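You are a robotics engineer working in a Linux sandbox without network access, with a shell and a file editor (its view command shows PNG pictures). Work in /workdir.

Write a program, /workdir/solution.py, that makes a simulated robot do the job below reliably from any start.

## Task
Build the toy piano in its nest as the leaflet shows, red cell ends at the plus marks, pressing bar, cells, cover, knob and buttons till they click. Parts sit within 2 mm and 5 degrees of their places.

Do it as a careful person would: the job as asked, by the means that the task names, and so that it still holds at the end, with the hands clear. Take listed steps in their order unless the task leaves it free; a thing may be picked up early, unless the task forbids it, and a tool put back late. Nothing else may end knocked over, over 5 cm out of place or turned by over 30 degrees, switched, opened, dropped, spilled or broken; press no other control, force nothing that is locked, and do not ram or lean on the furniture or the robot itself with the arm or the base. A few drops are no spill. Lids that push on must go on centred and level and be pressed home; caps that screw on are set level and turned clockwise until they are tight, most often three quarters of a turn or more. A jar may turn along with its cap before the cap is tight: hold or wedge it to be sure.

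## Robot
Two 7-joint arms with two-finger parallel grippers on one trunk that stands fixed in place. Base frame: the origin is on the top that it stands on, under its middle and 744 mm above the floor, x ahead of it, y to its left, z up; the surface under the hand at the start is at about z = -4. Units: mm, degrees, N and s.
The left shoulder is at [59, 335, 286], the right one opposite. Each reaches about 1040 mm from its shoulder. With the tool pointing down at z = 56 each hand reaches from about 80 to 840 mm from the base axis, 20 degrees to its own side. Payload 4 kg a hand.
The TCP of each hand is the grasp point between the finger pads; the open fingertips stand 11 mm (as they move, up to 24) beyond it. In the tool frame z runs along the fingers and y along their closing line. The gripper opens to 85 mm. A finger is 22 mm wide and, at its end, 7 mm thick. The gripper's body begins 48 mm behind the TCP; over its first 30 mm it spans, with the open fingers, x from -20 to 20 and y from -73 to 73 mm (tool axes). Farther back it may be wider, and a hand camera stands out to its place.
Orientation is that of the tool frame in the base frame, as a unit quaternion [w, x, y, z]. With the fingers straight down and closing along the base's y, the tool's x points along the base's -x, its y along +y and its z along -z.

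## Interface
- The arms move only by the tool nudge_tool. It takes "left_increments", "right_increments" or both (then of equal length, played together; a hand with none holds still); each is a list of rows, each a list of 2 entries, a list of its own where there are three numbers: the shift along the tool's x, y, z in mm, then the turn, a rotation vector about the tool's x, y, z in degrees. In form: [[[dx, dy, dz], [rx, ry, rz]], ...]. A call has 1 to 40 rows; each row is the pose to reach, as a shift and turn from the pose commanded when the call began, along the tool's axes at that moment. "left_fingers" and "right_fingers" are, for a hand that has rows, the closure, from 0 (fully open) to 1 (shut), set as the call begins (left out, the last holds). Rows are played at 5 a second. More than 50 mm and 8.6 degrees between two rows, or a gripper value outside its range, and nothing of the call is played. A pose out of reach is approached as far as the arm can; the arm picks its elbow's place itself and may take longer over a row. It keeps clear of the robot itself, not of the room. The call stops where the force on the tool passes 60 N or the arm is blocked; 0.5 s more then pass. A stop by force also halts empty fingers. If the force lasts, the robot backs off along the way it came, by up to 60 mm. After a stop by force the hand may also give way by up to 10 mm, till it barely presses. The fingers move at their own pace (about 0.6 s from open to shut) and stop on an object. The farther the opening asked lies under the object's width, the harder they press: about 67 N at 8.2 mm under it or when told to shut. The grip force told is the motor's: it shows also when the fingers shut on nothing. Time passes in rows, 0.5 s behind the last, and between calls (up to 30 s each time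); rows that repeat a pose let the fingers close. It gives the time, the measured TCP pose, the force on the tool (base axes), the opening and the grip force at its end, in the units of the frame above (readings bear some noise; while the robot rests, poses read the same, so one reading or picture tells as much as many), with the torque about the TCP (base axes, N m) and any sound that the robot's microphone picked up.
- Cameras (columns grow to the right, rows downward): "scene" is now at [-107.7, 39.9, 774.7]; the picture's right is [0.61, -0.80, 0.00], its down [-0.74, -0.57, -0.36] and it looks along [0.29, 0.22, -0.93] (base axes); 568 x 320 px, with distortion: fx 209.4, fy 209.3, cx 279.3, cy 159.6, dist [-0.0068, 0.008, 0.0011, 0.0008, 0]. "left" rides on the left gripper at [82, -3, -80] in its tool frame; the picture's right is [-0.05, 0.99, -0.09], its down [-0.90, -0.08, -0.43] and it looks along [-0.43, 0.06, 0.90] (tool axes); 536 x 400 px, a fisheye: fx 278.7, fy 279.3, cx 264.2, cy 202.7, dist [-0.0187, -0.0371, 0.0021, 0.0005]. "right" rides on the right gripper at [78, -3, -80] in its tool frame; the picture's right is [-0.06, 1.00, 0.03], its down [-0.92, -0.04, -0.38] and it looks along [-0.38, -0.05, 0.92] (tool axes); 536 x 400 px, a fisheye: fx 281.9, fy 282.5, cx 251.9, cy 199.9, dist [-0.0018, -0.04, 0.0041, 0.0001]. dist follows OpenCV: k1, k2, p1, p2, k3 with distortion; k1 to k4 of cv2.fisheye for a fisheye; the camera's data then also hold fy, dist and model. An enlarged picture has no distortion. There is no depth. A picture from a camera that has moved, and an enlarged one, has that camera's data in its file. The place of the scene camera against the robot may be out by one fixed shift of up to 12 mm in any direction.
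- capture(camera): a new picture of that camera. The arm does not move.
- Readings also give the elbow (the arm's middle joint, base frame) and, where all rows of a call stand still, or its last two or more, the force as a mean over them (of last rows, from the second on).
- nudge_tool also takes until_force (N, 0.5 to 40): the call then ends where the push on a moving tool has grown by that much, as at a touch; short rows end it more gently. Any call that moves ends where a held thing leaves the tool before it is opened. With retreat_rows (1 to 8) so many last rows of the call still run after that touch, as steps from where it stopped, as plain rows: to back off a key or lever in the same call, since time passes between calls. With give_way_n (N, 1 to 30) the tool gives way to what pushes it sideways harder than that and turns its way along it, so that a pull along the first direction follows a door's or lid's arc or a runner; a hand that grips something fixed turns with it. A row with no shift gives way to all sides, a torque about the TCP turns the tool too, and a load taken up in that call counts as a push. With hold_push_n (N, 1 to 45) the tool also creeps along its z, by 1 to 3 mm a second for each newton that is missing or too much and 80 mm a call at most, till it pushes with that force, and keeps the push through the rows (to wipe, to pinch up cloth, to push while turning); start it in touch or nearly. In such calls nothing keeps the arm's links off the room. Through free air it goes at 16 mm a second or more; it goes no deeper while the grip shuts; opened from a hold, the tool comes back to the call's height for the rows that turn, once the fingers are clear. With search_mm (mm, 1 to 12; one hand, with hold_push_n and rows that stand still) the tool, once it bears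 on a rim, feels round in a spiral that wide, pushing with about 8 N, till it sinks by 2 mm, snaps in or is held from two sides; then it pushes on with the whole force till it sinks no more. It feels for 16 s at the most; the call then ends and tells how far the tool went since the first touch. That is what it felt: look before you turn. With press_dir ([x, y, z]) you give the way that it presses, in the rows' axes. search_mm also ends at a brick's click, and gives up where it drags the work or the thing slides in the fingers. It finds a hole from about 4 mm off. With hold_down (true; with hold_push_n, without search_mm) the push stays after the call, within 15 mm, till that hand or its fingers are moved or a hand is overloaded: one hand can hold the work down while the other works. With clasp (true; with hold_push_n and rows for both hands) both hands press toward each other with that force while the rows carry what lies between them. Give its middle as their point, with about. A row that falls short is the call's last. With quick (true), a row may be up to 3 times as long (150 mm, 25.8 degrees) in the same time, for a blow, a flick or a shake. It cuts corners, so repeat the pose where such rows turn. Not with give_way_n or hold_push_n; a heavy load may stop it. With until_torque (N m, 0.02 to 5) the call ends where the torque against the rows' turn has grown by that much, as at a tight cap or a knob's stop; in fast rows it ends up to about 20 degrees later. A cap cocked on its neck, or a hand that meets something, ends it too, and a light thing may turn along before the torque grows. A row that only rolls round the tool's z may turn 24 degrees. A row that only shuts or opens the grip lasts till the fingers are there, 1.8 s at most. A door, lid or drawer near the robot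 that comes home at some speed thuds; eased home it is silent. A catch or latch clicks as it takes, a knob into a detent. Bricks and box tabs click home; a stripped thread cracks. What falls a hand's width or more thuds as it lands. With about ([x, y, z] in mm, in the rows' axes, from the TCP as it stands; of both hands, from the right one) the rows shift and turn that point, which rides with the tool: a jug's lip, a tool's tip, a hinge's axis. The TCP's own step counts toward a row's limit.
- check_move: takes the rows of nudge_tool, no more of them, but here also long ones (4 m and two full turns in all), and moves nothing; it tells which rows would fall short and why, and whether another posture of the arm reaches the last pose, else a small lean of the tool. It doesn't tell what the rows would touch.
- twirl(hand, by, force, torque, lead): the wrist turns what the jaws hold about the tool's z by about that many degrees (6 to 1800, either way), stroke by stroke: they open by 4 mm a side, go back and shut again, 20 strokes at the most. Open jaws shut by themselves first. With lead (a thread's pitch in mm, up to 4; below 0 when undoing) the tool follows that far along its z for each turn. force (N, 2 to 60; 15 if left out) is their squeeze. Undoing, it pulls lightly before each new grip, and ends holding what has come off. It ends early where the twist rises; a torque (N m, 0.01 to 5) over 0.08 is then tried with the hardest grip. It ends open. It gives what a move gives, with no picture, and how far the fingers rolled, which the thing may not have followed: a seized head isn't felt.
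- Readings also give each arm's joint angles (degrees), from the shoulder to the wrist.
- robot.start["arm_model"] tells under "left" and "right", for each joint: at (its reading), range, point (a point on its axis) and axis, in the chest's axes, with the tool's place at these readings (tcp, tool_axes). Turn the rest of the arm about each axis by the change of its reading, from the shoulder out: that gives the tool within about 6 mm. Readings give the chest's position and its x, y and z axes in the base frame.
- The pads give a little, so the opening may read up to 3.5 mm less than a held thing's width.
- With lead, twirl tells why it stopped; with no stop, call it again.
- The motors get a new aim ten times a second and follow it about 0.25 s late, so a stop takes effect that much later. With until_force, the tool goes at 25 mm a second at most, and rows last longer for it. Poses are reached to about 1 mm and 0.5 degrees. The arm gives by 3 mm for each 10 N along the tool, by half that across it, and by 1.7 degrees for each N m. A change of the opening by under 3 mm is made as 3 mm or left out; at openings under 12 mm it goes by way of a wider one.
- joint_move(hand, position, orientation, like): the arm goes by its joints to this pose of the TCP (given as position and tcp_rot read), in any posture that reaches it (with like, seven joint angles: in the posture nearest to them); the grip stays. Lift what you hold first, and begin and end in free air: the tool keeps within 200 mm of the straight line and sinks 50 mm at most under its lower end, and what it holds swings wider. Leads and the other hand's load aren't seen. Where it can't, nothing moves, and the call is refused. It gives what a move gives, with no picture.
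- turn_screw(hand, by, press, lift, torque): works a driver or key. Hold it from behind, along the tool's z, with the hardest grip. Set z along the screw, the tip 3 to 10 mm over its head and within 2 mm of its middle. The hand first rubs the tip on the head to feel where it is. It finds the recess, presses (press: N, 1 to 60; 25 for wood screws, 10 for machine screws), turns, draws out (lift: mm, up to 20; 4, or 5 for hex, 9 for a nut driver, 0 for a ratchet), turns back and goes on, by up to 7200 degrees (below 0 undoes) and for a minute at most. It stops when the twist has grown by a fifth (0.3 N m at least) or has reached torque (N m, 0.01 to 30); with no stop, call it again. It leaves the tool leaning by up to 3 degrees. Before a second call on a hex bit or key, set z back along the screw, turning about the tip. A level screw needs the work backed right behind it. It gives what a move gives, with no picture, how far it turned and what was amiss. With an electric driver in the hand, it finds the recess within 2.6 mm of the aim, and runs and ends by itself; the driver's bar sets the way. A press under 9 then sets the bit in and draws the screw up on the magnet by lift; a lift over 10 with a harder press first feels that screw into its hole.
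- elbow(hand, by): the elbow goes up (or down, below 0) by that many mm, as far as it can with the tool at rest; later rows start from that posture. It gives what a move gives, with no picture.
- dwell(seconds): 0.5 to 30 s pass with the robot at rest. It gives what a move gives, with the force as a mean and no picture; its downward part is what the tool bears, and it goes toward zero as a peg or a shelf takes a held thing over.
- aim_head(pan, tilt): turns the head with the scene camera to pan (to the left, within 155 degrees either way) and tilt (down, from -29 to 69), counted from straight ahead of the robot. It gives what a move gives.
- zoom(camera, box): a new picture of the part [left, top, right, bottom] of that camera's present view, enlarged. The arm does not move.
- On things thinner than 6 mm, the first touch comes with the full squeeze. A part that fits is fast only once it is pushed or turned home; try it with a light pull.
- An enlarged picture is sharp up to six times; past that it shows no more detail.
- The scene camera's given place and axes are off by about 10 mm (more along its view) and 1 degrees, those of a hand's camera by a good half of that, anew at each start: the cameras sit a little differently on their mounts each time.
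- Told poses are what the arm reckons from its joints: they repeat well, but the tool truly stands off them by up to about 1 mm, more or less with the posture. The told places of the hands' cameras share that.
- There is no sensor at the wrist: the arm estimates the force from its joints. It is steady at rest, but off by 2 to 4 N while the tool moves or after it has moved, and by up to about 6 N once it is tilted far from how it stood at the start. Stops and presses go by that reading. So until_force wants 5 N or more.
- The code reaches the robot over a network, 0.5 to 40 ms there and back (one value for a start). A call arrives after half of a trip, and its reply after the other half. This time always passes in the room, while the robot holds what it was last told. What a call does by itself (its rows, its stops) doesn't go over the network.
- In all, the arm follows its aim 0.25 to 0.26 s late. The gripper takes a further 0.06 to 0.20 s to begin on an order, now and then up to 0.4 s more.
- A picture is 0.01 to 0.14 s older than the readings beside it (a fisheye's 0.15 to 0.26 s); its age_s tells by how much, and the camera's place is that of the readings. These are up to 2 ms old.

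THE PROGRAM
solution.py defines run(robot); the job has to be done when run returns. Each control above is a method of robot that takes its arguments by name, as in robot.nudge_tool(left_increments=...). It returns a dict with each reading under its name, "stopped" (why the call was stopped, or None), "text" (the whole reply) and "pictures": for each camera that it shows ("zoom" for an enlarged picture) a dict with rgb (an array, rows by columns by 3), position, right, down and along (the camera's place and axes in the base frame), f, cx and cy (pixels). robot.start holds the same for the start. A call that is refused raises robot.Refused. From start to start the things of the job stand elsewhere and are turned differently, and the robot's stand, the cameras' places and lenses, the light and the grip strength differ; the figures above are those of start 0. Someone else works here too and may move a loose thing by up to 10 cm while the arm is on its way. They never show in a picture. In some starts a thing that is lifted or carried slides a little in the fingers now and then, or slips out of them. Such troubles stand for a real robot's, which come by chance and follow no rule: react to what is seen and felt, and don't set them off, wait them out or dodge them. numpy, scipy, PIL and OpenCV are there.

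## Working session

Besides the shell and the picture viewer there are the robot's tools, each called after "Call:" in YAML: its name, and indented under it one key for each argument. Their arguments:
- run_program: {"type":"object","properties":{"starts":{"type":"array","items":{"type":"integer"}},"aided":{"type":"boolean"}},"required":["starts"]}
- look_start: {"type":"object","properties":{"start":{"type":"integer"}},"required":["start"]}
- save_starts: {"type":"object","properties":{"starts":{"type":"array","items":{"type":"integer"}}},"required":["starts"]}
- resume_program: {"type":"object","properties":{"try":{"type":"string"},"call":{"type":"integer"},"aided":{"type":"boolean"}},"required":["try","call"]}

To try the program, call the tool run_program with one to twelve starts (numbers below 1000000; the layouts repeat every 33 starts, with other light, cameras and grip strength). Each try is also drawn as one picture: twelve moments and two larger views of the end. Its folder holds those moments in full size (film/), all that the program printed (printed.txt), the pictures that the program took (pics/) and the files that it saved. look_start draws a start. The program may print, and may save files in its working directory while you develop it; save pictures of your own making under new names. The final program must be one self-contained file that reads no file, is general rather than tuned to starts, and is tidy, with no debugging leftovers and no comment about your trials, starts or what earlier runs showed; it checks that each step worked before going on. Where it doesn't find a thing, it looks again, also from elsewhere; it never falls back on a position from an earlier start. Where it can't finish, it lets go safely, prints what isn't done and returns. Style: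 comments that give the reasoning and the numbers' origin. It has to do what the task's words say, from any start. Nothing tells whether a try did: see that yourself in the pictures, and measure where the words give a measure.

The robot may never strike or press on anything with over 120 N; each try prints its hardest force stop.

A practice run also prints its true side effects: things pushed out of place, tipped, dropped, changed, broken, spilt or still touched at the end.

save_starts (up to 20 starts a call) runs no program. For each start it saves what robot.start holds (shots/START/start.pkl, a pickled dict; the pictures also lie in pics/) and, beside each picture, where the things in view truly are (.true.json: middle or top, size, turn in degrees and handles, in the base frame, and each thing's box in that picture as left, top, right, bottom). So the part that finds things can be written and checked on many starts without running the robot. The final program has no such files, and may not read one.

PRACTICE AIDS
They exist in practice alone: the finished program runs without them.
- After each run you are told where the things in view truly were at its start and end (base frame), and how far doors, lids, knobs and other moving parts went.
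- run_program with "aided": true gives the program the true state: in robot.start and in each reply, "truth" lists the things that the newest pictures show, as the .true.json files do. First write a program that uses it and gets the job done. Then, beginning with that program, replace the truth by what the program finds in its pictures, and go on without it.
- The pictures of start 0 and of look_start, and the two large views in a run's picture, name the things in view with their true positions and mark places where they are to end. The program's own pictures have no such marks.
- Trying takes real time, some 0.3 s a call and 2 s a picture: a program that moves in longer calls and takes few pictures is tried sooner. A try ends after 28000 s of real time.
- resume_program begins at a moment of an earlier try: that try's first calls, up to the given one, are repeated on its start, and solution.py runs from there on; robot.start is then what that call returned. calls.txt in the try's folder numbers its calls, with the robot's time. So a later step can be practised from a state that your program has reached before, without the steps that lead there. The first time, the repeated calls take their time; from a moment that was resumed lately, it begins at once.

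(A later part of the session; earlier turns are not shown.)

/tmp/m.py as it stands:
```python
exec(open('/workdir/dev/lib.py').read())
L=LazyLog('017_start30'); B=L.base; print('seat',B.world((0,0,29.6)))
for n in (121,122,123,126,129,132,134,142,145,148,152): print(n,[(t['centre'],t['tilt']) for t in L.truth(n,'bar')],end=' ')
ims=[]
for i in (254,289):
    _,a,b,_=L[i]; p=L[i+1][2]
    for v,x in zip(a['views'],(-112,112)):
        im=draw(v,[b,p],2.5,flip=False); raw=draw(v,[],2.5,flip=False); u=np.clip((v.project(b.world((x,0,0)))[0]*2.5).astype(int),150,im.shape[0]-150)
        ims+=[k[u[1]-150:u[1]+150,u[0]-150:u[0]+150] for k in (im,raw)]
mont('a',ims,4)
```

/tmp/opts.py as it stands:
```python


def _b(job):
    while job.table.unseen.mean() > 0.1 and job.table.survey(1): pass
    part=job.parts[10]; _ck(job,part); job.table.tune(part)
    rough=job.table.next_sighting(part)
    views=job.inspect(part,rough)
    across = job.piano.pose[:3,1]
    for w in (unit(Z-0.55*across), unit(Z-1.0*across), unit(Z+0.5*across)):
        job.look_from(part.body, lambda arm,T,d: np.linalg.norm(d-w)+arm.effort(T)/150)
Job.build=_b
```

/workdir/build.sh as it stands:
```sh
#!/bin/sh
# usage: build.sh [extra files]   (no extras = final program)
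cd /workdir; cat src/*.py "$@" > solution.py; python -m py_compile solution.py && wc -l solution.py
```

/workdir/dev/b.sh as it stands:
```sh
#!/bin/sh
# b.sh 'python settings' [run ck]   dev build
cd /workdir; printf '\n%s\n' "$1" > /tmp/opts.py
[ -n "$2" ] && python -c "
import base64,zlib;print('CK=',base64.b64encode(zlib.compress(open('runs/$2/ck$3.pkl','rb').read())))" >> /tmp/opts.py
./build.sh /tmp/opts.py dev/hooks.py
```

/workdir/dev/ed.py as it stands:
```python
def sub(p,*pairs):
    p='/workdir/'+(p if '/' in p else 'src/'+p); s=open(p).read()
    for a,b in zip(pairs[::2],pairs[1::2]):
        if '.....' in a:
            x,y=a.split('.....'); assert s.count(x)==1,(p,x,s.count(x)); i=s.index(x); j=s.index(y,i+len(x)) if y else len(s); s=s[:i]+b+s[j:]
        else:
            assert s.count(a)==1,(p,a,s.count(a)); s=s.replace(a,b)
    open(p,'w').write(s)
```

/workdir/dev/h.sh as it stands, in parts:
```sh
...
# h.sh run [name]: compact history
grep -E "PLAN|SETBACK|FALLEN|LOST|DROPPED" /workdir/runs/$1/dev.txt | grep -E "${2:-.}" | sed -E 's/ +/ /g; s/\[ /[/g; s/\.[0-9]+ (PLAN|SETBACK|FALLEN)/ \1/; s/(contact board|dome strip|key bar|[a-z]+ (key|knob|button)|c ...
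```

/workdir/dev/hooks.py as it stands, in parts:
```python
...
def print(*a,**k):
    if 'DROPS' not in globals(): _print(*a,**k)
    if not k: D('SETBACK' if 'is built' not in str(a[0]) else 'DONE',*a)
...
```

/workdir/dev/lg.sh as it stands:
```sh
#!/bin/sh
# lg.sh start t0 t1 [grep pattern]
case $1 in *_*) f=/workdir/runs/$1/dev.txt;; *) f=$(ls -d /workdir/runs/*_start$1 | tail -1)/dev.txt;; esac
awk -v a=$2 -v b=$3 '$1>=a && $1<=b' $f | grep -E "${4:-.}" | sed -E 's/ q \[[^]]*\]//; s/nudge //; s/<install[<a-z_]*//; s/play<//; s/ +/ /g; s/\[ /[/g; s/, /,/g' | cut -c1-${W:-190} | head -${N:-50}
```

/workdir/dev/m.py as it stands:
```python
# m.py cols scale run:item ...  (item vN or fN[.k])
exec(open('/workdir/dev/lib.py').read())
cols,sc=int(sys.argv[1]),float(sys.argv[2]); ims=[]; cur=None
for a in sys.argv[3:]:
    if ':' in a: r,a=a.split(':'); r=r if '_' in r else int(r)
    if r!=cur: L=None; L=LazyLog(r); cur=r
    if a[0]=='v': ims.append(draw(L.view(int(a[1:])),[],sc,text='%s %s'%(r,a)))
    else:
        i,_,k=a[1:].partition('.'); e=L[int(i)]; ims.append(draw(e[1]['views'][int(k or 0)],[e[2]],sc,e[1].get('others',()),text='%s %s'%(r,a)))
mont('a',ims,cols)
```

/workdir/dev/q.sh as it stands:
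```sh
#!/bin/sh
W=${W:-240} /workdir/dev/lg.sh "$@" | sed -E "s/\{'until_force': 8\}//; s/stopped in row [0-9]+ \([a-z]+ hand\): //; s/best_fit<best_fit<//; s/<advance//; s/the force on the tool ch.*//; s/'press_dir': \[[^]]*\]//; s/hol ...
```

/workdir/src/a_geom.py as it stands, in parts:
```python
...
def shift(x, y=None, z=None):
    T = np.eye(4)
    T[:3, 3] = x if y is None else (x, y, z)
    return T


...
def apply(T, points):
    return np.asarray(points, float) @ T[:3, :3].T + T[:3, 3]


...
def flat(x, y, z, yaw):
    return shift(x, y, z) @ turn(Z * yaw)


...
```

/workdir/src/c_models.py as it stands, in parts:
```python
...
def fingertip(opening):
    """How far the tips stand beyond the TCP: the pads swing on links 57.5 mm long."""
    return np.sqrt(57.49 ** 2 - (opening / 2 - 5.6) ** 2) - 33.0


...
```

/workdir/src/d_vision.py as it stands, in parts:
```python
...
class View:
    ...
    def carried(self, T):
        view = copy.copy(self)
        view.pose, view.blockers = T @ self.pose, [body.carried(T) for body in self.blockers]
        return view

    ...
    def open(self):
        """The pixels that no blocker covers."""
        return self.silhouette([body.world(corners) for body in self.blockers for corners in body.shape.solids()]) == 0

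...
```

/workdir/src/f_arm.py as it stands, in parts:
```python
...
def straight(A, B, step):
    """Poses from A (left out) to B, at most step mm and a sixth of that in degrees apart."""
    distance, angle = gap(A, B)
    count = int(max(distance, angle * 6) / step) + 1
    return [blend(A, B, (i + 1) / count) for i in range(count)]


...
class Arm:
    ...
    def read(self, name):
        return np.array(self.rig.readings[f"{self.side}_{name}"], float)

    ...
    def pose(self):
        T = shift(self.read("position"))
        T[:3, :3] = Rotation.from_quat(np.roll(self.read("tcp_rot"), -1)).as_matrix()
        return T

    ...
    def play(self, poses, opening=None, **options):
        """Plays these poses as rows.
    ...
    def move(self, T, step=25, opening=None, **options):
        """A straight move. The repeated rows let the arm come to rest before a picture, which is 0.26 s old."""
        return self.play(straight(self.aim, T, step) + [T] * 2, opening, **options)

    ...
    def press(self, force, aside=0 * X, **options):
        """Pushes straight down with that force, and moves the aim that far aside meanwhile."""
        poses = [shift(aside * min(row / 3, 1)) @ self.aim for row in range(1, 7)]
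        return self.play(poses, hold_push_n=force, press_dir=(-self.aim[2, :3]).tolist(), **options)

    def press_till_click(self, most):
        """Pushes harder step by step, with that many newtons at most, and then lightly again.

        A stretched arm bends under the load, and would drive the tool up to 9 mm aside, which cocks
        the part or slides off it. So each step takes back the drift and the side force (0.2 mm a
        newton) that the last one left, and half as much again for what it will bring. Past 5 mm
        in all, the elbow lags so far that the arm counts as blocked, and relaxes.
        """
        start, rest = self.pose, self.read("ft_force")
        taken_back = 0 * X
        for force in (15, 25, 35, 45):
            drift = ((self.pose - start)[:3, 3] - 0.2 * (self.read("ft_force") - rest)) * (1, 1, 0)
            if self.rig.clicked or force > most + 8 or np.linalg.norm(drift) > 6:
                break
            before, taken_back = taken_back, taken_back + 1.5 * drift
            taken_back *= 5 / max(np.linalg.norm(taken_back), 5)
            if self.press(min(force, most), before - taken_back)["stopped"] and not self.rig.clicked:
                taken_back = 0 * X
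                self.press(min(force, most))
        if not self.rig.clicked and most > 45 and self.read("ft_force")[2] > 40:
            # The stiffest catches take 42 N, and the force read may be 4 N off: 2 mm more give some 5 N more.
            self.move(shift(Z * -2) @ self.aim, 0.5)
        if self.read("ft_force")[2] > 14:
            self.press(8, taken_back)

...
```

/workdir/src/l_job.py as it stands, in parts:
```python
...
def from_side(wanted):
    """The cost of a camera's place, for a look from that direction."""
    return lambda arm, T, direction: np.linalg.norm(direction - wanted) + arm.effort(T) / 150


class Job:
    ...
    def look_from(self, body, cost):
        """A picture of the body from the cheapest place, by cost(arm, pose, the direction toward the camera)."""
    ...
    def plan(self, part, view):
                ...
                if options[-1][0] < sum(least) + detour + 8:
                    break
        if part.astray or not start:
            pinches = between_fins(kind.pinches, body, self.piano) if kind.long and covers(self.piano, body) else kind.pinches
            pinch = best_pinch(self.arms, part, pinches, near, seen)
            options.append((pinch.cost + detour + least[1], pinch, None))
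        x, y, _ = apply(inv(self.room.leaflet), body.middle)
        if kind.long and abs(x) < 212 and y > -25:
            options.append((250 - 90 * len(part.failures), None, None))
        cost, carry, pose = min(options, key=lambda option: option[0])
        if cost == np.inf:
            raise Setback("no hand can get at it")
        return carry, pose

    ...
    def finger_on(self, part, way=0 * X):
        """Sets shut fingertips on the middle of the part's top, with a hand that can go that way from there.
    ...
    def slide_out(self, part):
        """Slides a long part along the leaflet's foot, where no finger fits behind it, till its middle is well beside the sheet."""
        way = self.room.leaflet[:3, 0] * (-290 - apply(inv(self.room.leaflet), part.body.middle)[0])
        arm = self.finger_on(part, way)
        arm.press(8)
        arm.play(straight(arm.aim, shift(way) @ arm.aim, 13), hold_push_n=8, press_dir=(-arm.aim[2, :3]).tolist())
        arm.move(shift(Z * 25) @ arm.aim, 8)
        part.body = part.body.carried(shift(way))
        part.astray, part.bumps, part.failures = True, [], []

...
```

View /workdir/v/a.png

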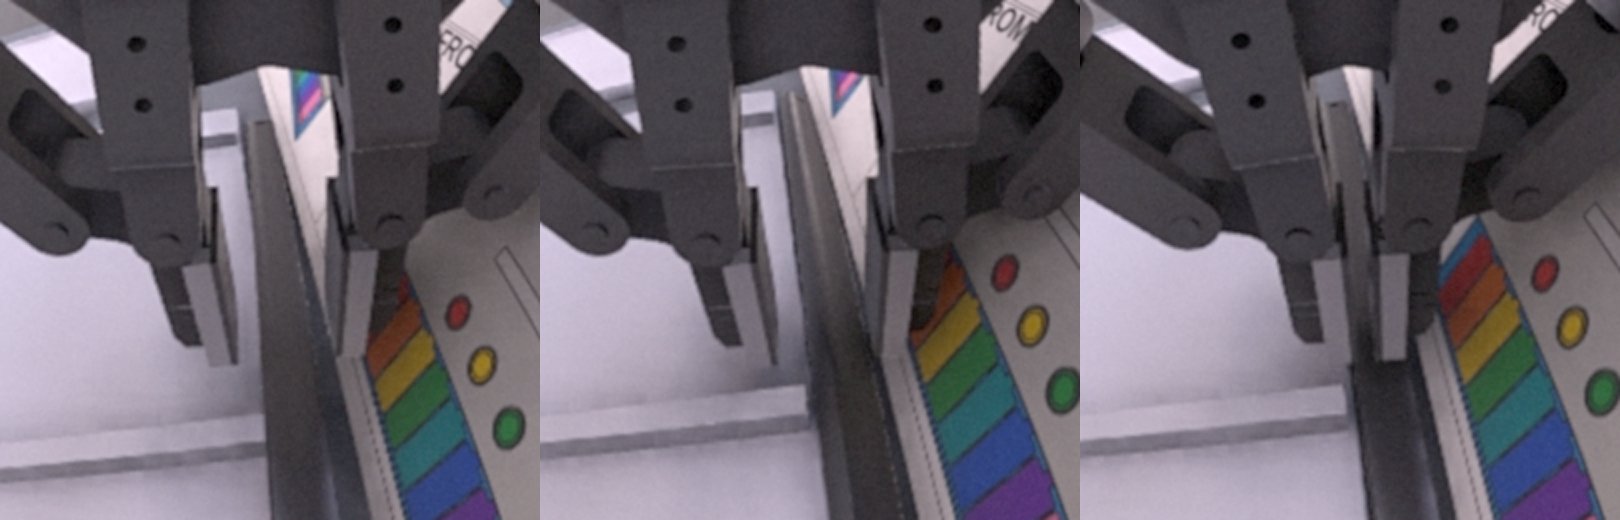

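```bash
cd /workdir && cat > /tmp/drag.txt <<'E'
def resumed(job):
    p=job.parts[10]
    def where():
        for cam in ("left","scene"):
            t=[t for t in job.rig.robot.capture(camera=cam)["truth"] if t["name"]=="key bar"]
            if t: return t[0]
    a=job.arms[0]; job.look_from(p.body,from_side(Z)); t=where()
    p.body=replace(p.body,pose=flat(*t["centre"][:2],job.room.table,t["yaw"]))
    u=-job.room.leaflet[:3,0]
    arm=job.finger_on(p,u*50)
    for k,(F,step) in enumerate(((8,13),(8,4),(15,13),(15,4),(4,13),(4,4),(25,8),(25,2))):
        arm.press(F); s=1-2*(k%2); c0=np.array(where()["centre"]); p0=arm.pose[:3,3]
        r=arm.play(straight(arm.aim, shift(u*50*s) @ arm.aim, step), hold_push_n=F, press_dir=(-arm.aim[2, :3]).tolist())
        print(F,step,"finger %.0f bar %.0f"%((arm.pose[:3,3]-p0)@u,(np.array(where()["centre"])-c0)@u),arm.read("ft_force"),arm.pose[2,3])
E
dev/b.sh "$(cat /tmp/drag.txt)" 039_start229 486; sed -n 1,150p src/k_search.py
```

```text
2816 solution.py
# ---------------------------------------------------------------------------
# Keeping track of what lies where on the table.
# ---------------------------------------------------------------------------
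class Table:
    def __init__(self, arms, base, parts):
        self.arms, self.room, self.base, self.parts = arms, arms[0].room, base, parts
        # The bench ends about 620 mm to the left of the base and 370 before it; the wall is 420 behind it.
        grid = np.array(list(itertools.product(span(600, 40), span(360, 40) + 30, [-FLOOR_HEIGHT])))
        points = apply(base.pose, grid)
        self.points = points[[self.room.clearance(np.append(p, 0)[None]) > -20 for p in points]]
        self.unseen = np.ones(len(self.points))
        self.sightings = {part.looks: [] for part in parts}     # the best first
        self.refuted = {part.looks: [] for part in parts}       # those that a closer look did not bear out
        self.key_hues = []
        # Where both arms reach, from x = 0 to 800 and y = -550 to 550 in cells of 2 mm: whether it looked bare.
        self.bare = np.zeros((400, 550), np.uint8)

    @cached_property
    def lookouts(self):
        """Poses high above the table, each with the points that its camera sees steeply, past the fingers."""
        found = []
        for arm, bearing, radius, spin, tilt in itertools.product(
                self.arms, range(-90, 91, 18), (260, 380, 500, 620), (0, 80, -80, 155, -155), (0, 20)):
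            T = arm.charted([bearing, radius, self.room.table + 270, 0, 0, spin]) @ turn(Y * tilt)
            if arm.posture(T) and arm.clearance(T, WIDE) > 30:
                camera = T @ arm.mount
                q = apply(inv(camera), self.points)
                ray = unit(self.points - camera[:3, 3])
                found.append((arm, T, (np.abs(q[:, :2]).max(1) < 0.68 * q[:, 2]) & (ray[:, 2] < -0.75)
                              & (ray @ T[:3, 0] > -0.6 * ray @ T[:3, 2])))
        return found

    def survey(self, weights):
        """Takes the picture that shows most of the weighted, unseen points for the least travel, if there is one."""
        wanted = weights * self.unseen
        arm, T, seen = max(self.lookouts, key=lambda c: c[2] @ wanted / (c[0].effort(c[1]) + 30 + 15 * c[0].parked))
        if seen @ wanted < 0.5:
            return False
        self.lookouts = [c for c in self.lookouts if c[1] is not T]
        with suppress(Setback):
            arm.travel(T, WIDE)
            view = arm.look(apply(arm.pose @ arm.mount, around(Z, 0.78)))
            self.unseen[seen] = 0
            self.note(view, view.on_level(view.centre - (0, 60), self.room.table), 300)
        return True

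    def note(self, view, middle, reach):
        """Looks in the view for bare table, and for the parts that have not yet been seen clearly."""
        x, y = np.indices(self.bare.shape)
        uv = view.project(np.dstack([2 * x, 2 * y - 550, 0 * x + self.room.table]))[0]
        shown = view.shows(uv) & (sample(cv2.erode(np.uint8(view.open), np.ones((15, 15))), uv) > 0)
        self.bare[shown] = sample(cv2.dilate(np.uint8(view.steps | (view.chroma() > 0.5)), np.ones((5, 5))), uv)[shown] == 0
        waiting = [part for part in self.parts if not part.seated]
        for looks, part in {part.looks: part for part in waiting[::-1]}.items():
            known = self.sightings[looks]
            if sum(body.score > 0.7 and self.could_be(part, body) for body in known) < sum(other.looks == looks for other in waiting):
                found = spot(view, part, self.room.table, self.base.scale, middle, reach)
                found = [body for body in found if self.loose(part, body)]
                self.key_hues += [body.hue for body in found if part.kind is KEY and body.score > 0.6]
                known += found
                known.sort(key=lambda body: -body.score)
                known[:] = [body for i, body in enumerate(known) if all(apart(body, other) > 11 for other in known[:i])]
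        for part in waiting:
            self.tune(part)

    @property
    def hue_shift(self):
        """The hues of all keys are shifted alike, by up to half of the step from red to orange."""
        shifts = span(15, 1)
        misses = np.abs(wrap(np.subtract.outer(np.subtract.outer(self.key_hues, shifts), list(HUES.values())))).min(2)
        return shifts[np.argmin(np.sum(np.minimum(misses, 12) ** 2, axis=0) + shifts ** 2 / 4)]

    def tune(self, part):
        """Sets the hues in which a key is sought; for one that may have fallen on the base, short of the base's."""
        if part.kind is KEY:
            part.hue = HUES[part.colour] + self.hue_shift
            step = wrap(self.base.hue - part.hue)
            if part.astray and 8 < abs(step) < 34:
                part.hue += step / 2 - np.copysign(17, step)

    def could_be(self, part, body):
        """Whether a key's hue is nearer to that part's than to any other key's."""
        return body.hue is None or part.colour == min(HUES, key=lambda name: abs(wrap(body.hue - self.hue_shift - HUES[name])))

    def look_about(self, arm, body):
        """A thing that was moved lies within 100 mm; all else may have changed as well."""
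        self.unseen[:] = 1
        self.note(arm.look(around(body.middle, 110 + body.size / 2)), body.middle, 130)

    def loose(self, part, body):
        """Whether it is neither printed on a leaflet nor built in; the ends of two cells in line look like one more."""
        seated = [Body(part.kind.shape, shift(self.base.world(other.seat[:3, 3])) @ turn(rotvec(self.base.pose)))
                  for other in self.parts if other.seated and other.looks == part.looks]
        return (self.room.clearance(np.append(body.middle, 0)[None]) > -12
                and not any(covers(other, body, 8) and abs(other.pose[:3, 0] @ body.pose[:3, 0]) > 0.97 for other in seated))

    def forget(self, body):
        """Clears the place of a body that is about to be taken: look-alikes go with the thing itself."""
        corners = body.shape.corners()
        outline = body.world(corners * 1.1 + 5 * np.sign(corners - corners.mean(0)))[:, 1::-1] / 2 + (275, 0)
        cv2.fillConvexPoly(self.bare, cv2.convexHull(np.int32(outline)), 1)
        for known in self.sightings.values():
            known[:] = [other for other in known if not covers(body, other)]

    def credit(self, part, body):
        """A sighting's score; less where a closer look found nothing, where another part fits better, or far from a fall."""
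        rivals = [other for looks, known in self.sightings.items() for other in known
                  if looks[0] != part.kind.name and other.score > body.score]
        doubts = (sum(covers(other, body) for other in rivals) + 2 * (not self.could_be(part, body))
                  + sum(covers(other, body, 14) for other in self.refuted[part.looks]))
        return body.score * 0.6 ** doubts / (1 + part.astray * apart(body, part.body or self.base) / 400)

    def next_sighting(self, part):
        """The likeliest place of the part. If none is known, looks around its last place first, then everywhere."""
        known, credit = self.sightings[part.looks], partial(self.credit, part)
        for _ in range(3):
            for reach in (130, 300, np.inf):
                near = np.linalg.norm(self.points - (part.body or self.base).middle, axis=1) < reach
                while max(map(credit, known), default=0) < 0.33 and self.survey(near):
                    pass
            if known:
                return known.pop(int(np.argmax([credit(body) for body in known])))
            self.unseen[:] = 1
            part.astray = True
        raise Lost(f"the {part.name} is nowhere to be seen")

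    def neighbours(self, body):
        return [other for known in self.sightings.values() for other in known
                if other.score > 0.6 and 14 < apart(body, other) < 160]

    def free_spots(self, part, attitude):
        """Poses on bare table, with room for the fingers, for the part lying so; the handiest for both arms first."""
        shape = part.kind.laid
        corners = apply(attitude, shape.corners() * self.base.scale)
        lo, hi = corners.min(0), corners.max(0)
        resting = shift(-(lo[0] + hi[0]) / 2, -(lo[1] + hi[1]) / 2, -lo[2]) @ attitude
        if part.kind.long and part.home is not None:
            yield from (part.home @ turn(Z * yaw) @ resting for yaw in (0, 180))
        spots = [shift(x, y, self.room.table) for x in range(160, 660, 25) for y in range(-400, 401, 25)]
        spots.sort(key=lambda T: max(abs(np.linalg.norm((T[:3, 3] - arm.shoulder)[:2]) - 440) for arm in self.arms))
        margin = 20 if max(hi - lo) < 110 else 10
        patch = np.array(list(itertools.product(*(span((b - a) / 2 + margin, 2) for a, b in zip(lo[:2], hi)), [0])))
        # The cover's top is as plain as the table.
        taken = [self.base] + [body for known in self.sightings.values() for body in known if body.score > 0.5]
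        for T, yaw in itertools.product(spots, range(0, 360, 30)):
            x, y, z = apply(T @ turn(Z * yaw), patch).T
            pose = T @ turn(Z * yaw) @ resting
            if (self.bare[np.int32(x / 2), np.int32(y / 2 + 275)].all() and self.room.clearance(np.c_[x, y, z, 0 * z]) > 0
                    and not any(covers(body, Body(shape, pose)) for body in taken)):
                yield pose
```

Call:
resume_program:
  try: "039_start229"
  call: 486
  aided: true

```text
start 229: the program ran to its end; ended at 1032 s after 46 calls; force stops 0; side effects: piano bar is still touched; picture: runs/043_start229/film.png
truly, at the start (base frame, mm): contact board middle [464.0, 333.0, 13.0], turned 88.0 degrees; dome strip middle [508.0, 329.0, 14.0], turned -94.0 degrees; red piano key middle [54.0, 505.0, 6.0], turned 10.0 degrees; orange piano key middle [344.0, 619.0, 10.0], turned -83.0 degrees; yellow piano key middle [364.0, 828.0, 6.0], turned 74.0 degrees; green piano key middle [620.0, 703.0, 6.0], turned -34.0 degrees; teal piano key middle [314.0, 688.0, 10.0], turned 85.0 degrees; blue piano key middle [489.0, 730.0, 10.0], turned -168.0 degrees; purple piano key middle [632.0, 575.0, 6.0], turned 95.0 degrees; pink piano key middle [414.0, 574.0, 10.0], turned 82.0 degrees; large speaker middle [642.0, -96.0, 5.0], turned 98.0 degrees; key bar middle [570.0, 310.0, 11.0], turned 82.0 degrees; dry cell middle [377.0, 107.0, 11.0], turned -15.0 degrees; dry cell middle [382.0, 22.0, 15.0], turned -94.0 degrees; dry cell middle [351.0, -139.0, 6.0], turned 96.0 degrees; piano cover middle [223.0, 59.0, 22.0], turned 71.0 degrees
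truly, at the end (base frame, mm): red piano key middle [303.0, 440.0, 29.0], turned -94.0 degrees; orange piano key middle [301.0, 413.0, 29.0], turned -94.0 degrees; yellow piano key middle [298.0, 386.0, 29.0], turned -95.0 degrees; green piano key middle [297.0, 359.0, 29.0], turned -95.0 degrees; teal piano key middle [295.0, 332.0, 29.0], turned -95.0 degrees; blue piano key middle [293.0, 305.0, 29.0], turned -94.0 degrees; purple piano key middle [290.0, 278.0, 29.0], turned -94.0 degrees; pink piano key middle [289.0, 251.0, 29.0], turned -94.0 degrees; large speaker middle [642.0, -96.0, 5.0], turned 98.0 degrees; key bar middle [584.0, 291.0, 3.0], turned 86.0 degrees; dry cell middle [377.0, 107.0, 11.0], turned -15.0 degrees; dry cell middle [382.0, 22.0, 15.0], turned -94.0 degrees; dry cell middle [351.0, -139.0, 6.0], turned 96.0 degrees; piano cover middle [223.0, 59.0, 22.0], turned 71.0 degrees; volume knob middle [421.0, -12.0, 12.0], turned 86.0 degrees; red tune button middle [462.0, 104.0, 12.0], turned 141.0 degrees
8 13 finger 46 bar 28 [-0.1 -6.1  7.8] 31.1
8 4 finger -42 bar -34 [0.8 3.8 6.5] 31.1
15 13 finger 38 bar 28 [  0.5 -10.9  14.7] 31.2
15 4 finger -35 bar -29 [ 1.1  8.2 14. ] 31.1
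4 13 finger 46 bar 24 [ 0.8 -3.6  5.5] 31.0
4 4 finger -46 bar -37 [1.5 2.  5.6] 31.2
25 8 finger 38 bar 30 [ -0.3 -12.6  23.2] 31.0
25 2 finger -27 bar -25 [ 0.8 15.8 25.3] 30.5
```

```bash
cd /workdir && cat > /tmp/e.py <<'E'
exec(open('/workdir/dev/ed.py').read())
sub('l_job.py','''        arm = self.finger_on(part, way)
.....    # Setting down ----''','''        # Even drawn slowly, it follows the fingers by only 85 percent.
        arm = self.finger_on(part, way / 0.85)
        arm.press(10)
        # In the shadows there, touch tells better than a picture whether it has really left its rack.
        if apply(arm.pose, Z * fingertip(0))[2] < self.room.table + 15:
            arm.drag(way / 0.85, 10)
            part.body, part.astray = part.body.carried(shift(way)), True
        arm.move(shift(Z * 25) @ arm.aim, 8)
        part.bumps, part.failures = [], []

''','(250 - 90 * len(part.failures), None, None)','(200 * (not part.failures), None, None)')
sub('f_arm.py','''    def press_till_click(self''','''    def drag(self, way, force):
        """Goes that way at 15 mm a second, pushing down all the while."""
        poses = straight(self.aim, shift(way) @ self.aim, 3)
        for first in range(0, len(poses), 30):
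            if self.play(poses[first:first + 30], hold_push_n=force, press_dir=(-self.aim[2, :3]).tolist())["stopped"]:
                break

    def press_till_click(self''')
E
python3 /tmp/e.py; dev/b.sh 'UPTO=11' 039_start229 486
```

```text
2813 solution.py
```

Call:
resume_program:
  try: "039_start229"
  call: 486
  aided: true

```text
start 229: the program ran to its end; ended at 1096 s after 50 calls; force stops 0; side effects: none; picture: runs/044_start229/film.png
truly, at the start (base frame, mm): contact board middle [464.0, 333.0, 13.0], turned 88.0 degrees; dome strip middle [508.0, 329.0, 14.0], turned -94.0 degrees; red piano key middle [54.0, 505.0, 6.0], turned 10.0 degrees; orange piano key middle [344.0, 619.0, 10.0], turned -83.0 degrees; yellow piano key middle [364.0, 828.0, 6.0], turned 74.0 degrees; green piano key middle [620.0, 703.0, 6.0], turned -34.0 degrees; teal piano key middle [314.0, 688.0, 10.0], turned 85.0 degrees; blue piano key middle [489.0, 730.0, 10.0], turned -168.0 degrees; purple piano key middle [632.0, 575.0, 6.0], turned 95.0 degrees; pink piano key middle [414.0, 574.0, 10.0], turned 82.0 degrees; large speaker middle [642.0, -96.0, 5.0], turned 98.0 degrees; key bar middle [570.0, 310.0, 11.0], turned 82.0 degrees; dry cell middle [377.0, 107.0, 11.0], turned -15.0 degrees; dry cell middle [382.0, 22.0, 15.0], turned -94.0 degrees; dry cell middle [351.0, -139.0, 6.0], turned 96.0 degrees; piano cover middle [223.0, 59.0, 22.0], turned 71.0 degrees
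truly, at the end (base frame, mm): contact board middle [268.0, 347.0, 12.0], turned 86.0 degrees; dome strip middle [268.0, 347.0, 18.0], turned -94.0 degrees; red piano key middle [303.0, 440.0, 29.0], turned -94.0 degrees; orange piano key middle [301.0, 413.0, 29.0], turned -94.0 degrees; yellow piano key middle [298.0, 386.0, 29.0], turned -95.0 degrees; green piano key middle [297.0, 359.0, 29.0], turned -95.0 degrees; teal piano key middle [295.0, 332.0, 29.0], turned -95.0 degrees; blue piano key middle [292.0, 305.0, 29.0], turned -94.0 degrees; purple piano key middle [290.0, 278.0, 29.0], turned -94.0 degrees; pink piano key middle [289.0, 250.0, 29.0], turned -94.0 degrees; large speaker middle [642.0, -96.0, 5.0], turned 98.0 degrees; key bar middle [338.0, 342.0, 38.0], turned -94.0 degrees; dry cell middle [377.0, 107.0, 11.0], turned -15.0 degrees; dry cell middle [382.0, 22.0, 15.0], turned -94.0 degrees; dry cell middle [351.0, -139.0, 6.0], turned 96.0 degrees; piano cover middle [223.0, 59.0, 22.0], turned 71.0 degrees
The piano is built.
```

```bash
cd /workdir && dev/b.sh 'UPTO=11' 039_start228 401
```

```text
2813 solution.py
```

Call:
resume_program:
  try: "039_start228"
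  call: 401
  aided: true

```text
start 228: the program ran to its end; ended at 876 s after 62 calls; force stops 0; side effects: none; picture: runs/045_start228/film.png
truly, at the start (base frame, mm): contact board middle [470.0, 140.0, 11.0], turned 76.0 degrees; dome strip middle [519.0, 137.0, 12.0], turned -97.0 degrees; red piano key middle [341.0, 510.0, 7.0], turned 21.0 degrees; orange piano key middle [370.0, 349.0, 7.0], turned 98.0 degrees; yellow piano key middle [506.0, 360.0, 7.0], turned 101.0 degrees; green piano key middle [457.0, 431.0, 7.0], turned 149.0 degrees; teal piano key middle [544.0, 671.0, 3.0], turned -64.0 degrees; blue piano key middle [734.0, 372.0, 3.0], turned -114.0 degrees; purple piano key middle [372.0, 434.0, 7.0], turned -83.0 degrees; pink piano key middle [202.0, 350.0, 3.0], turned -179.0 degrees; large speaker middle [583.0, -174.0, 3.0], turned -117.0 degrees; key bar middle [575.0, 121.0, 14.0], turned 87.0 degrees; dry cell middle [436.0, -26.0, 3.0], turned 60.0 degrees; dry cell middle [389.0, -176.0, 13.0], turned 99.0 degrees; dry cell middle [358.0, -297.0, 3.0], turned 102.0 degrees; piano cover middle [196.0, -132.0, 19.0], turned -76.0 degrees
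truly, at the end (base frame, mm): contact board middle [290.0, 172.0, 10.0], turned 82.0 degrees; dome strip middle [290.0, 172.0, 15.0], turned -98.0 degrees; red piano key middle [328.0, 261.0, 26.0], turned -98.0 degrees; orange piano key middle [324.0, 235.0, 26.0], turned -98.0 degrees; yellow piano key middle [321.0, 208.0, 26.0], turned -98.0 degrees; green piano key middle [318.0, 182.0, 26.0], turned -98.0 degrees; teal piano key middle [314.0, 156.0, 26.0], turned -98.0 degrees; blue piano key middle [311.0, 129.0, 26.0], turned -98.0 degrees; purple piano key middle [307.0, 103.0, 26.0], turned -98.0 degrees; pink piano key middle [304.0, 76.0, 26.0], turned -97.0 degrees; large speaker middle [583.0, -174.0, 3.0], turned -117.0 degrees; key bar middle [357.0, 163.0, 35.0], turned -98.0 degrees; dry cell middle [436.0, -26.0, 3.0], turned 60.0 degrees; dry cell middle [389.0, -176.0, 13.0], turned 99.0 degrees; dry cell middle [358.0, -297.0, 3.0], turned 102.0 degrees; piano cover middle [196.0, -132.0, 19.0], turned -76.0 degrees
key bar: it is not where it was thought to be
The piano is built.
```

```bash
cd /workdir && for r in 044_start229 045_start228; do grep -E "TRY|PLAN|SETB|FALLEN|drag|slide_out|DONE|spot.*bar" runs/$r/dev.txt | sed -E "s/ q \[[^]]*\]//; s/ +/ /g; s/\{[^}]*\}//" | cut -c1-150 | head -24; done
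```

```text
 964.6 TRY ck486 key bar 
 980.3 spot 0 key bar 0.39[577 305] 0.29[577 310] 0.29[575 309]
 980.3 spot 0 key bar 0.39[577 305] 0.26[578 309]
 989.0 PLAN key bar [577.2 303.3 15.95] tilt 0 SLIDE
1002.6 c498 nudge l press<slide_out<advance 6  p [573.7, 299.5, 31.1] F [-1.6, 0.1, 9.9] o 0.0 71.2 
1009.1 c499 nudge l drag<slide_out<advance 30  p [583.1, 384.5, 31.1] F [0.7, -5.6, 10.8] o 0.0 71.5 
1015.6 c500 nudge l drag<slide_out<advance 30  p [586.9, 478.7, 31.3] F [0.7, -5.5, 7.6] o 0.0 72.1 
1022.2 c501 nudge l drag<slide_out<advance 30  p [593.6, 567.7, 31.1] F [0.6, -6.7, 10.5] o 0.0 72.2 
1028.7 c502 nudge l drag<slide_out<advance 30  p [600.6, 657.3, 31.1] F [1.1, -6.5, 10.0] o 0.0 71.6 
1029.8 c503 nudge l drag<slide_out<advance 3  p [601.6, 665.6, 31.1] F [0.3, -5.9, 9.9] o 0.0 71.1 
1031.5 c504 nudge l move<slide_out<advance 6 p [597.3, 669.5, 48.8] F [1.6, 0.2, -2.6] o 0.0 64.7 
1031.5 TRY ck504 key bar astray
1044.6 FALLEN #237 key bar [4, 3, 2] sc 0.83 n 1176 [602.64 645.24 2.5 ] up [-0.01 0. 1. ] cpu 7 [([603.0, 644.0, 3.0], 0)]
1044.6 spot 4 key bar 0.33[554 638] 0.31[552 650] 0.29[604 632] 0.30[552 672] 0.28[556 704] 0.27[552 592] 0.27[548 594] 0.25[598 634]
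1044.6 PLAN key bar [602.64 645.24 2.5 ] tilt 0 left Grip [28 0] 14 0 0 0 
1089.0 DONE The piano is built.
 705.6 TRY ck401 key bar 
 731.3 spot 0 key bar 0.27[584 117] 0.21[584 117]
 731.3 spot 1 key bar 0.28[584 117]
 731.3 SETBACK key bar: it is not where it was thought to be
 731.3 TRY ck411 key bar 
 737.0 spot 2 key bar 0.69[583 120] 0.60[583 120]
 741.7 spot 3 key bar 0.30[587 119] 0.35[585 118]
 741.7 spot 3 key bar 0.29[586 119] 0.26[586 116]
 754.8 PLAN key bar [586.35 121.77 9.42] tilt 0 SLIDE
 764.0 c421 elbow l travel<finger_on<slide_out 0 p [586.9, 122.3, 72.3] F [0.3, 0.7, -2.6] o 0.0 63.8 
 771.5 c425 nudge l press<slide_out<advance 6  p [586.8, 122.0, 28.0] F [-3.5, 1.1, 10.5] o 0.0 73.0 
 778.0 c426 nudge l drag<slide_out<advance 30  p [599.6, 204.8, 28.2] F [-2.6, -6.7, 11.4] o 0.0 72.6 
 784.6 c427 nudge l drag<slide_out<advance 30  p [610.3, 300.1, 27.8] F [-0.7, -7.8, 10.6] o 0.0 72.3 
 791.1 c428 nudge l drag<slide_out<advance 30  p [622.6, 389.7, 27.8] F [-1.4, -5.5, 13.1] o 0.0 73.2 
 797.2 c429 nudge l drag<slide_out<advance 28  p [632.9, 472.5, 28.2] F [1.0, -6.2, 12.2] o 0.0 72.8 
 798.9 c430 nudge l move<slide_out<advance 6 p [629.9, 476.7, 45.4] F [2.0, -1.0, -1.2] o 0.0 63.8 
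 798.9 TRY ck430 key bar astray
 828.9 FALLEN #240 key bar [7, 6, 5] sc 0.72 n 1138 [631.49 462.97 0.77] up [-0. 0. 1.] cpu 7 [([631.0, 463.0, 0.0], 0)]
 828.9 spot 7 key bar 0.32[579 453] 0.38[637 471] 0.37[633 447] 0.28[581 427] 0.27[627 389] 0.28[579 389] 0.27[577 497] 0.27[693 335]
 828.9 PLAN key bar [631.49 462.97 0.77] tilt 0 left Grip [28 0] 14 0 0 0 
 868.2 DONE The piano is built.
```

```bash
cd /workdir && sed -i 's/by only 85 percent/by only 90 percent/; s/way \/ 0.85/way \/ 0.9/g' src/l_job.py && for s in 226 230; do t=$(grep "SETBACK speaker" runs/039_start$s/dev.txt | awk '{print int($1)}'); N=60 W=150 dev/q.sh 039_start$s $((t-62)) $((t+1)) | grep -v " view \|fly<\|ease" | sed -E 's/ o [0-9.]+ [0-9.]+//; s/ n [0-9]+//; s/ s [01]\.[0-9]+//' | tail -24; echo; done
```

```text
 720.0 c411 r move<insert 5 p [349.2,-54.6,63.2] F [1.8,0.4,0.5] 
 720.0 fit#484 measure [136,137] sc 0.99 d [-0.29 0.11 1.63] [0.38 1.73 -0. ]
 720.0 fit#485 measure<insert [136,137] sc 0.88 d [-0.68 1.31 -0. ] [-0.01 0.1 0.2 ]
 722.0 c414 r move<feel<insert 6  p [349.5,-52.8,45.6] F [2.0,0.0,-1.1] 
 722.0 fit#488 measure [138,139] sc 0.99 d [-0. 0.22 0.16] [0.27 0.28 0.01]
 722.0 fit#489 measure<insert [138,139] sc 0.89 d [-0.65 1.3 -0.25] [0.02 0.05 0.19]
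 723.3 c417 r move<insert 3 p [349.6,-52.8,43.3] F [1.3,-0.1,-2.0] 
 724.9 c418 r move<feel<insert 5  p [349.5,-52.7,41.1] F [1.0,-2.1,4.1] 
 726.0 c419 r move<feel<insert 3  p [349.8,-52.4,42.0] F [1.7,-0.2,-2.5] 
 727.1 c420 r move<feel<insert 3  p [348.5,-53.5,44.8] F [1.0,1.0,-0.5] 
 727.1 fit#492 measure [140,141] sc 0.98 d [-0.09 -0.13 -0.03] [-0.13 0.31 -0.01]
 727.1 fit#493 measure<insert [140,141] sc 0.88 d [-0.66 1.26 -0.26] [0.01 0.05 0.18]
 728.5 c423 r move<insert 3 p [349.5,-52.4,43.1] F [2.2,-0.8,0.1] 
 729.9 c424 r move<feel<insert 5  p [349.4,-52.9,41.1] F [0.8,-0.1,0.7] STOP the force on
 746.8 c425 r press<insert 6 {'': 10,,'search_mm': 3} p [349.5,-53.0,40.5] F [1.2,2.0,7.9] 
 748.0 c426 r move<feel<insert 3  p [349.4,-54.9,40.8] F [2.1,4.4,0.5] 
 749.5 c427 r move<feel<insert 5  p [349.4,-53.5,45.6] F [2.8,0.1,-1.2] 
 749.5 fit#496 measure [142,143] sc 0.98 d [-0.03 -0.22 -0.22] [-0.87 -0.16 -0.03]
 749.5 fit#497 measure<insert [142,143] sc 0.89 d [-0.07 1.22 -0.39] [0.06 0.03 0.04]
 750.9 c430 r move<insert 3 p [349.0,-53.6,43.1] F [1.6,1.0,-0.5] 
 752.0 c431 r move<feel<insert 5  p [349.3,-53.5,41.3] F [1.0,0.3,-0.2] STOP the force on
 769.0 c432 r press<insert 6 {'': 10,,'search_mm': 3} p [348.8,-53.1,40.6] F [4.7,4.3,6.8]
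 770.1 c433 r move<feel<insert 3  p [347.8,-55.9,41.9] F [4.1,2.3,0.5] 
 770.1 SETBACK speaker: it jams above its seat

 725.8 c407 l move<insert 5 p [359.8,515.7,62.5] F [-3.1,2.9,0.1] 
 725.8 fit#425 measure [132,133] sc 0.96 d [-0.37 0.46 0.28] [0.32 1.6 -0.01]
 725.8 fit#426 measure<insert [132,133] sc 0.90 d [-0. 0.02 0.33] [-0.04 -0.02 -0.11]
 727.8 c410 l move<feel<insert 6  p [360.4,516.5,46.9] F [-1.9,1.8,0.9] 
 727.8 fit#429 measure [134,135] sc 0.98 d [-0.14 0.64 0.91] [0.51 0.19 0.01]
 727.8 fit#430 measure<insert [134,135] sc 0.88 d [0.14 -0.01 0.18] [-0.01 -0.08 -0.12]
 729.1 c413 l move<insert 3 p [359.9,516.1,43.5] F [-2.2,1.0,1.7] 
 730.7 c414 l move<feel<insert 5  p [359.6,515.7,40.7] F [-2.3,2.5,6.6] 
 731.8 c415 l move<feel<insert 3  p [359.7,515.9,42.4] F [-0.8,2.4,0.1] 
 732.9 c416 l move<feel<insert 3  p [359.7,515.8,45.7] F [-3.8,3.0,-1.8] 
 732.9 fit#433 measure [136,137] sc 0.98 d [-0.23 0.12 0.08] [0.07 -0.04 0. ]
 732.9 fit#434 measure<insert [136,137] sc 0.88 d [-0.16 -0.08 0.23] [-0.01 -0.06 -0.12]
 734.3 c419 l move<insert 3 p [359.6,515.7,43.4] F [-1.8,1.4,3.5] 
 735.8 c420 l move<feel<insert 5  p [359.3,515.3,40.7] F [-1.5,1.8,7.0] 
 752.5 c421 l press<insert 6 {'': 10,,'search_mm': 3} p [359.5,517.1,40.1] F [-3.1,3.4,5.4]
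 753.8 c422 l move<feel<insert 4  p [359.3,515.0,42.2] F [-4.4,3.0,0.1] 
 755.4 c423 l move<feel<insert 5  p [359.6,515.9,45.1] F [-3.7,2.7,-1.6] 
 755.4 fit#437 measure [138,139] sc 0.99 d [0.02 -0.48 0.39] [1.03 0.65 0.02]
 755.4 fit#438 measure<insert [138,139] sc 0.88 d [0.06 -0.7 0.15] [-0.04 -0.04 0.02]
 756.7 c426 l move<insert 3 p [359.5,515.8,43.4] F [-2.3,2.3,0.0] 
 758.3 c427 l move<feel<insert 5  p [359.6,515.8,41.3] F [-1.7,2.8,0.7] STOP the force on 
 775.3 c428 l press<insert 6 {'': 10,,'search_mm': 3} p [360.8,515.4,39.8] F [-4.9,4.4,9.6]
 776.6 c429 l move<feel<insert 4  p [360.1,514.6,40.6] F [-0.9,3.9,-0.4] 
 776.6 SETBACK speaker: it jams above its seat
```

```bash
cd /workdir && for s in 226 230; do grep -E "PLAN speaker" runs/039_start$s/dev.txt; t=$(grep "TRY.*cell 1" runs/039_start$s/dev.txt | head -1| awk '{print int($1)}'); N=60 W=150 dev/q.sh 039_start$s $((t-12)) $((t+1)) | grep -v " view \|fly<\|ease" | sed -E 's/ n [0-9]+//; s/ s [01]\.[0-9]+//' | head -7; done; python3 dev/m.py 3 0.9 039_start226:f496 f497.1 039_start230:f438.1; sed -n '/^def speaker_shape/,/^def /p' src/c_models.py; grep -n "\-96" src/c_models.py
```

```text
 699.0 PLAN speaker [ 604.3 -439.5    7. ] tilt 1 right Grip [0 0] 39.6 0 0 0 
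 803.8 PLAN speaker [308.75  74.77   4.19] tilt 3 left Grip [0 0] 39.6 0 0 0 
 820.9 c454 l move<insert 5 p [349.4,-54.2,63.0] F [1.0,0.9,2.4] o 40.7 31.1 
 820.9 fit#506 measure [146,147] sc 0.96 d [-0.17 0.31 0.7 ] [1.09 0.57 -0. ]
 820.9 fit#507 measure<insert [146,147] sc 0.85 d [-0.02 -0.01 0.08] [-0.05 0.1 0.01]
 822.8 c457 l move<feel<insert 6  p [348.6,-54.4,46.6] F [0.0,1.3,-0.7] o 40.7 30.4 
 822.8 fit#510 measure [148,149] sc 0.98 d [0.03 0.24 0.12] [0.05 0.2 -0. ]
 822.8 fit#511 measure<insert [148,149] sc 0.81 d [0.18 0.13 0.19] [-0.16 0.08 0.03]
 824.2 c460 l move<insert 3 p [349.5,-54.3,44.6] F [0.1,0.4,0.9] o 40.7 30.5 
 704.5 PLAN speaker [536.97  98.23   1.99] tilt 7 left Grip [0 0] 39.6 0 0 0 
 814.5 PLAN speaker [258.87   0.51   3.64] tilt 5 left Grip [0 0] 39.6 0 13 16 
 845.5 c458 l move<insert 5 p [357.9,517.0,63.0] F [-1.7,2.4,-0.6] o 40.8 25.1 
 845.5 fit#447 measure [142,143] sc 0.98 d [-0.55 0.19 -0.44] [0.42 1.59 0.37]
 845.5 fit#448 measure<insert [142,143] sc 0.88 d [0.16 0. 0.38] [-0.05 -0.02 -0.03]
 847.5 c461 l move<feel<insert 6  p [358.4,517.2,48.1] F [-2.3,3.5,0.5] o 40.8 24.7 
 847.5 fit#451 measure [144,145] sc 0.98 d [-0.18 0.17 -0.54] [0.03 0.61 0.12]
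 847.5 fit#452 measure<insert [144,145] sc 0.86 d [0.39 0.29 0.48] [-0.05 0.06 -0.02]
 848.8 c464 l move<insert 3 p [357.9,516.8,47.2] F [-2.7,0.3,0.8] o 40.8 25.1 
def speaker_shape():
    s = Shape(1.0)
    s.drum((0, 0, 0), 19.8, 12)
    s.circle((0, 0, 0), 19.8, -90, 0)
    s.circle((0, 0, 12), 19.8, 90, 0)
    return s


def cell_shape():
48:    s.circle((-96, 39, 6), 22.8, 90, 0)
49:    s.circle((-96, 39, 6), 21.3, 90, 180)
50:    s.circle((-96, 39, 0), 22.8, -90, 0)
52:                   ((-128, -99), (128, -96.6)), ((-128, 72.6), (128, 75))):
```

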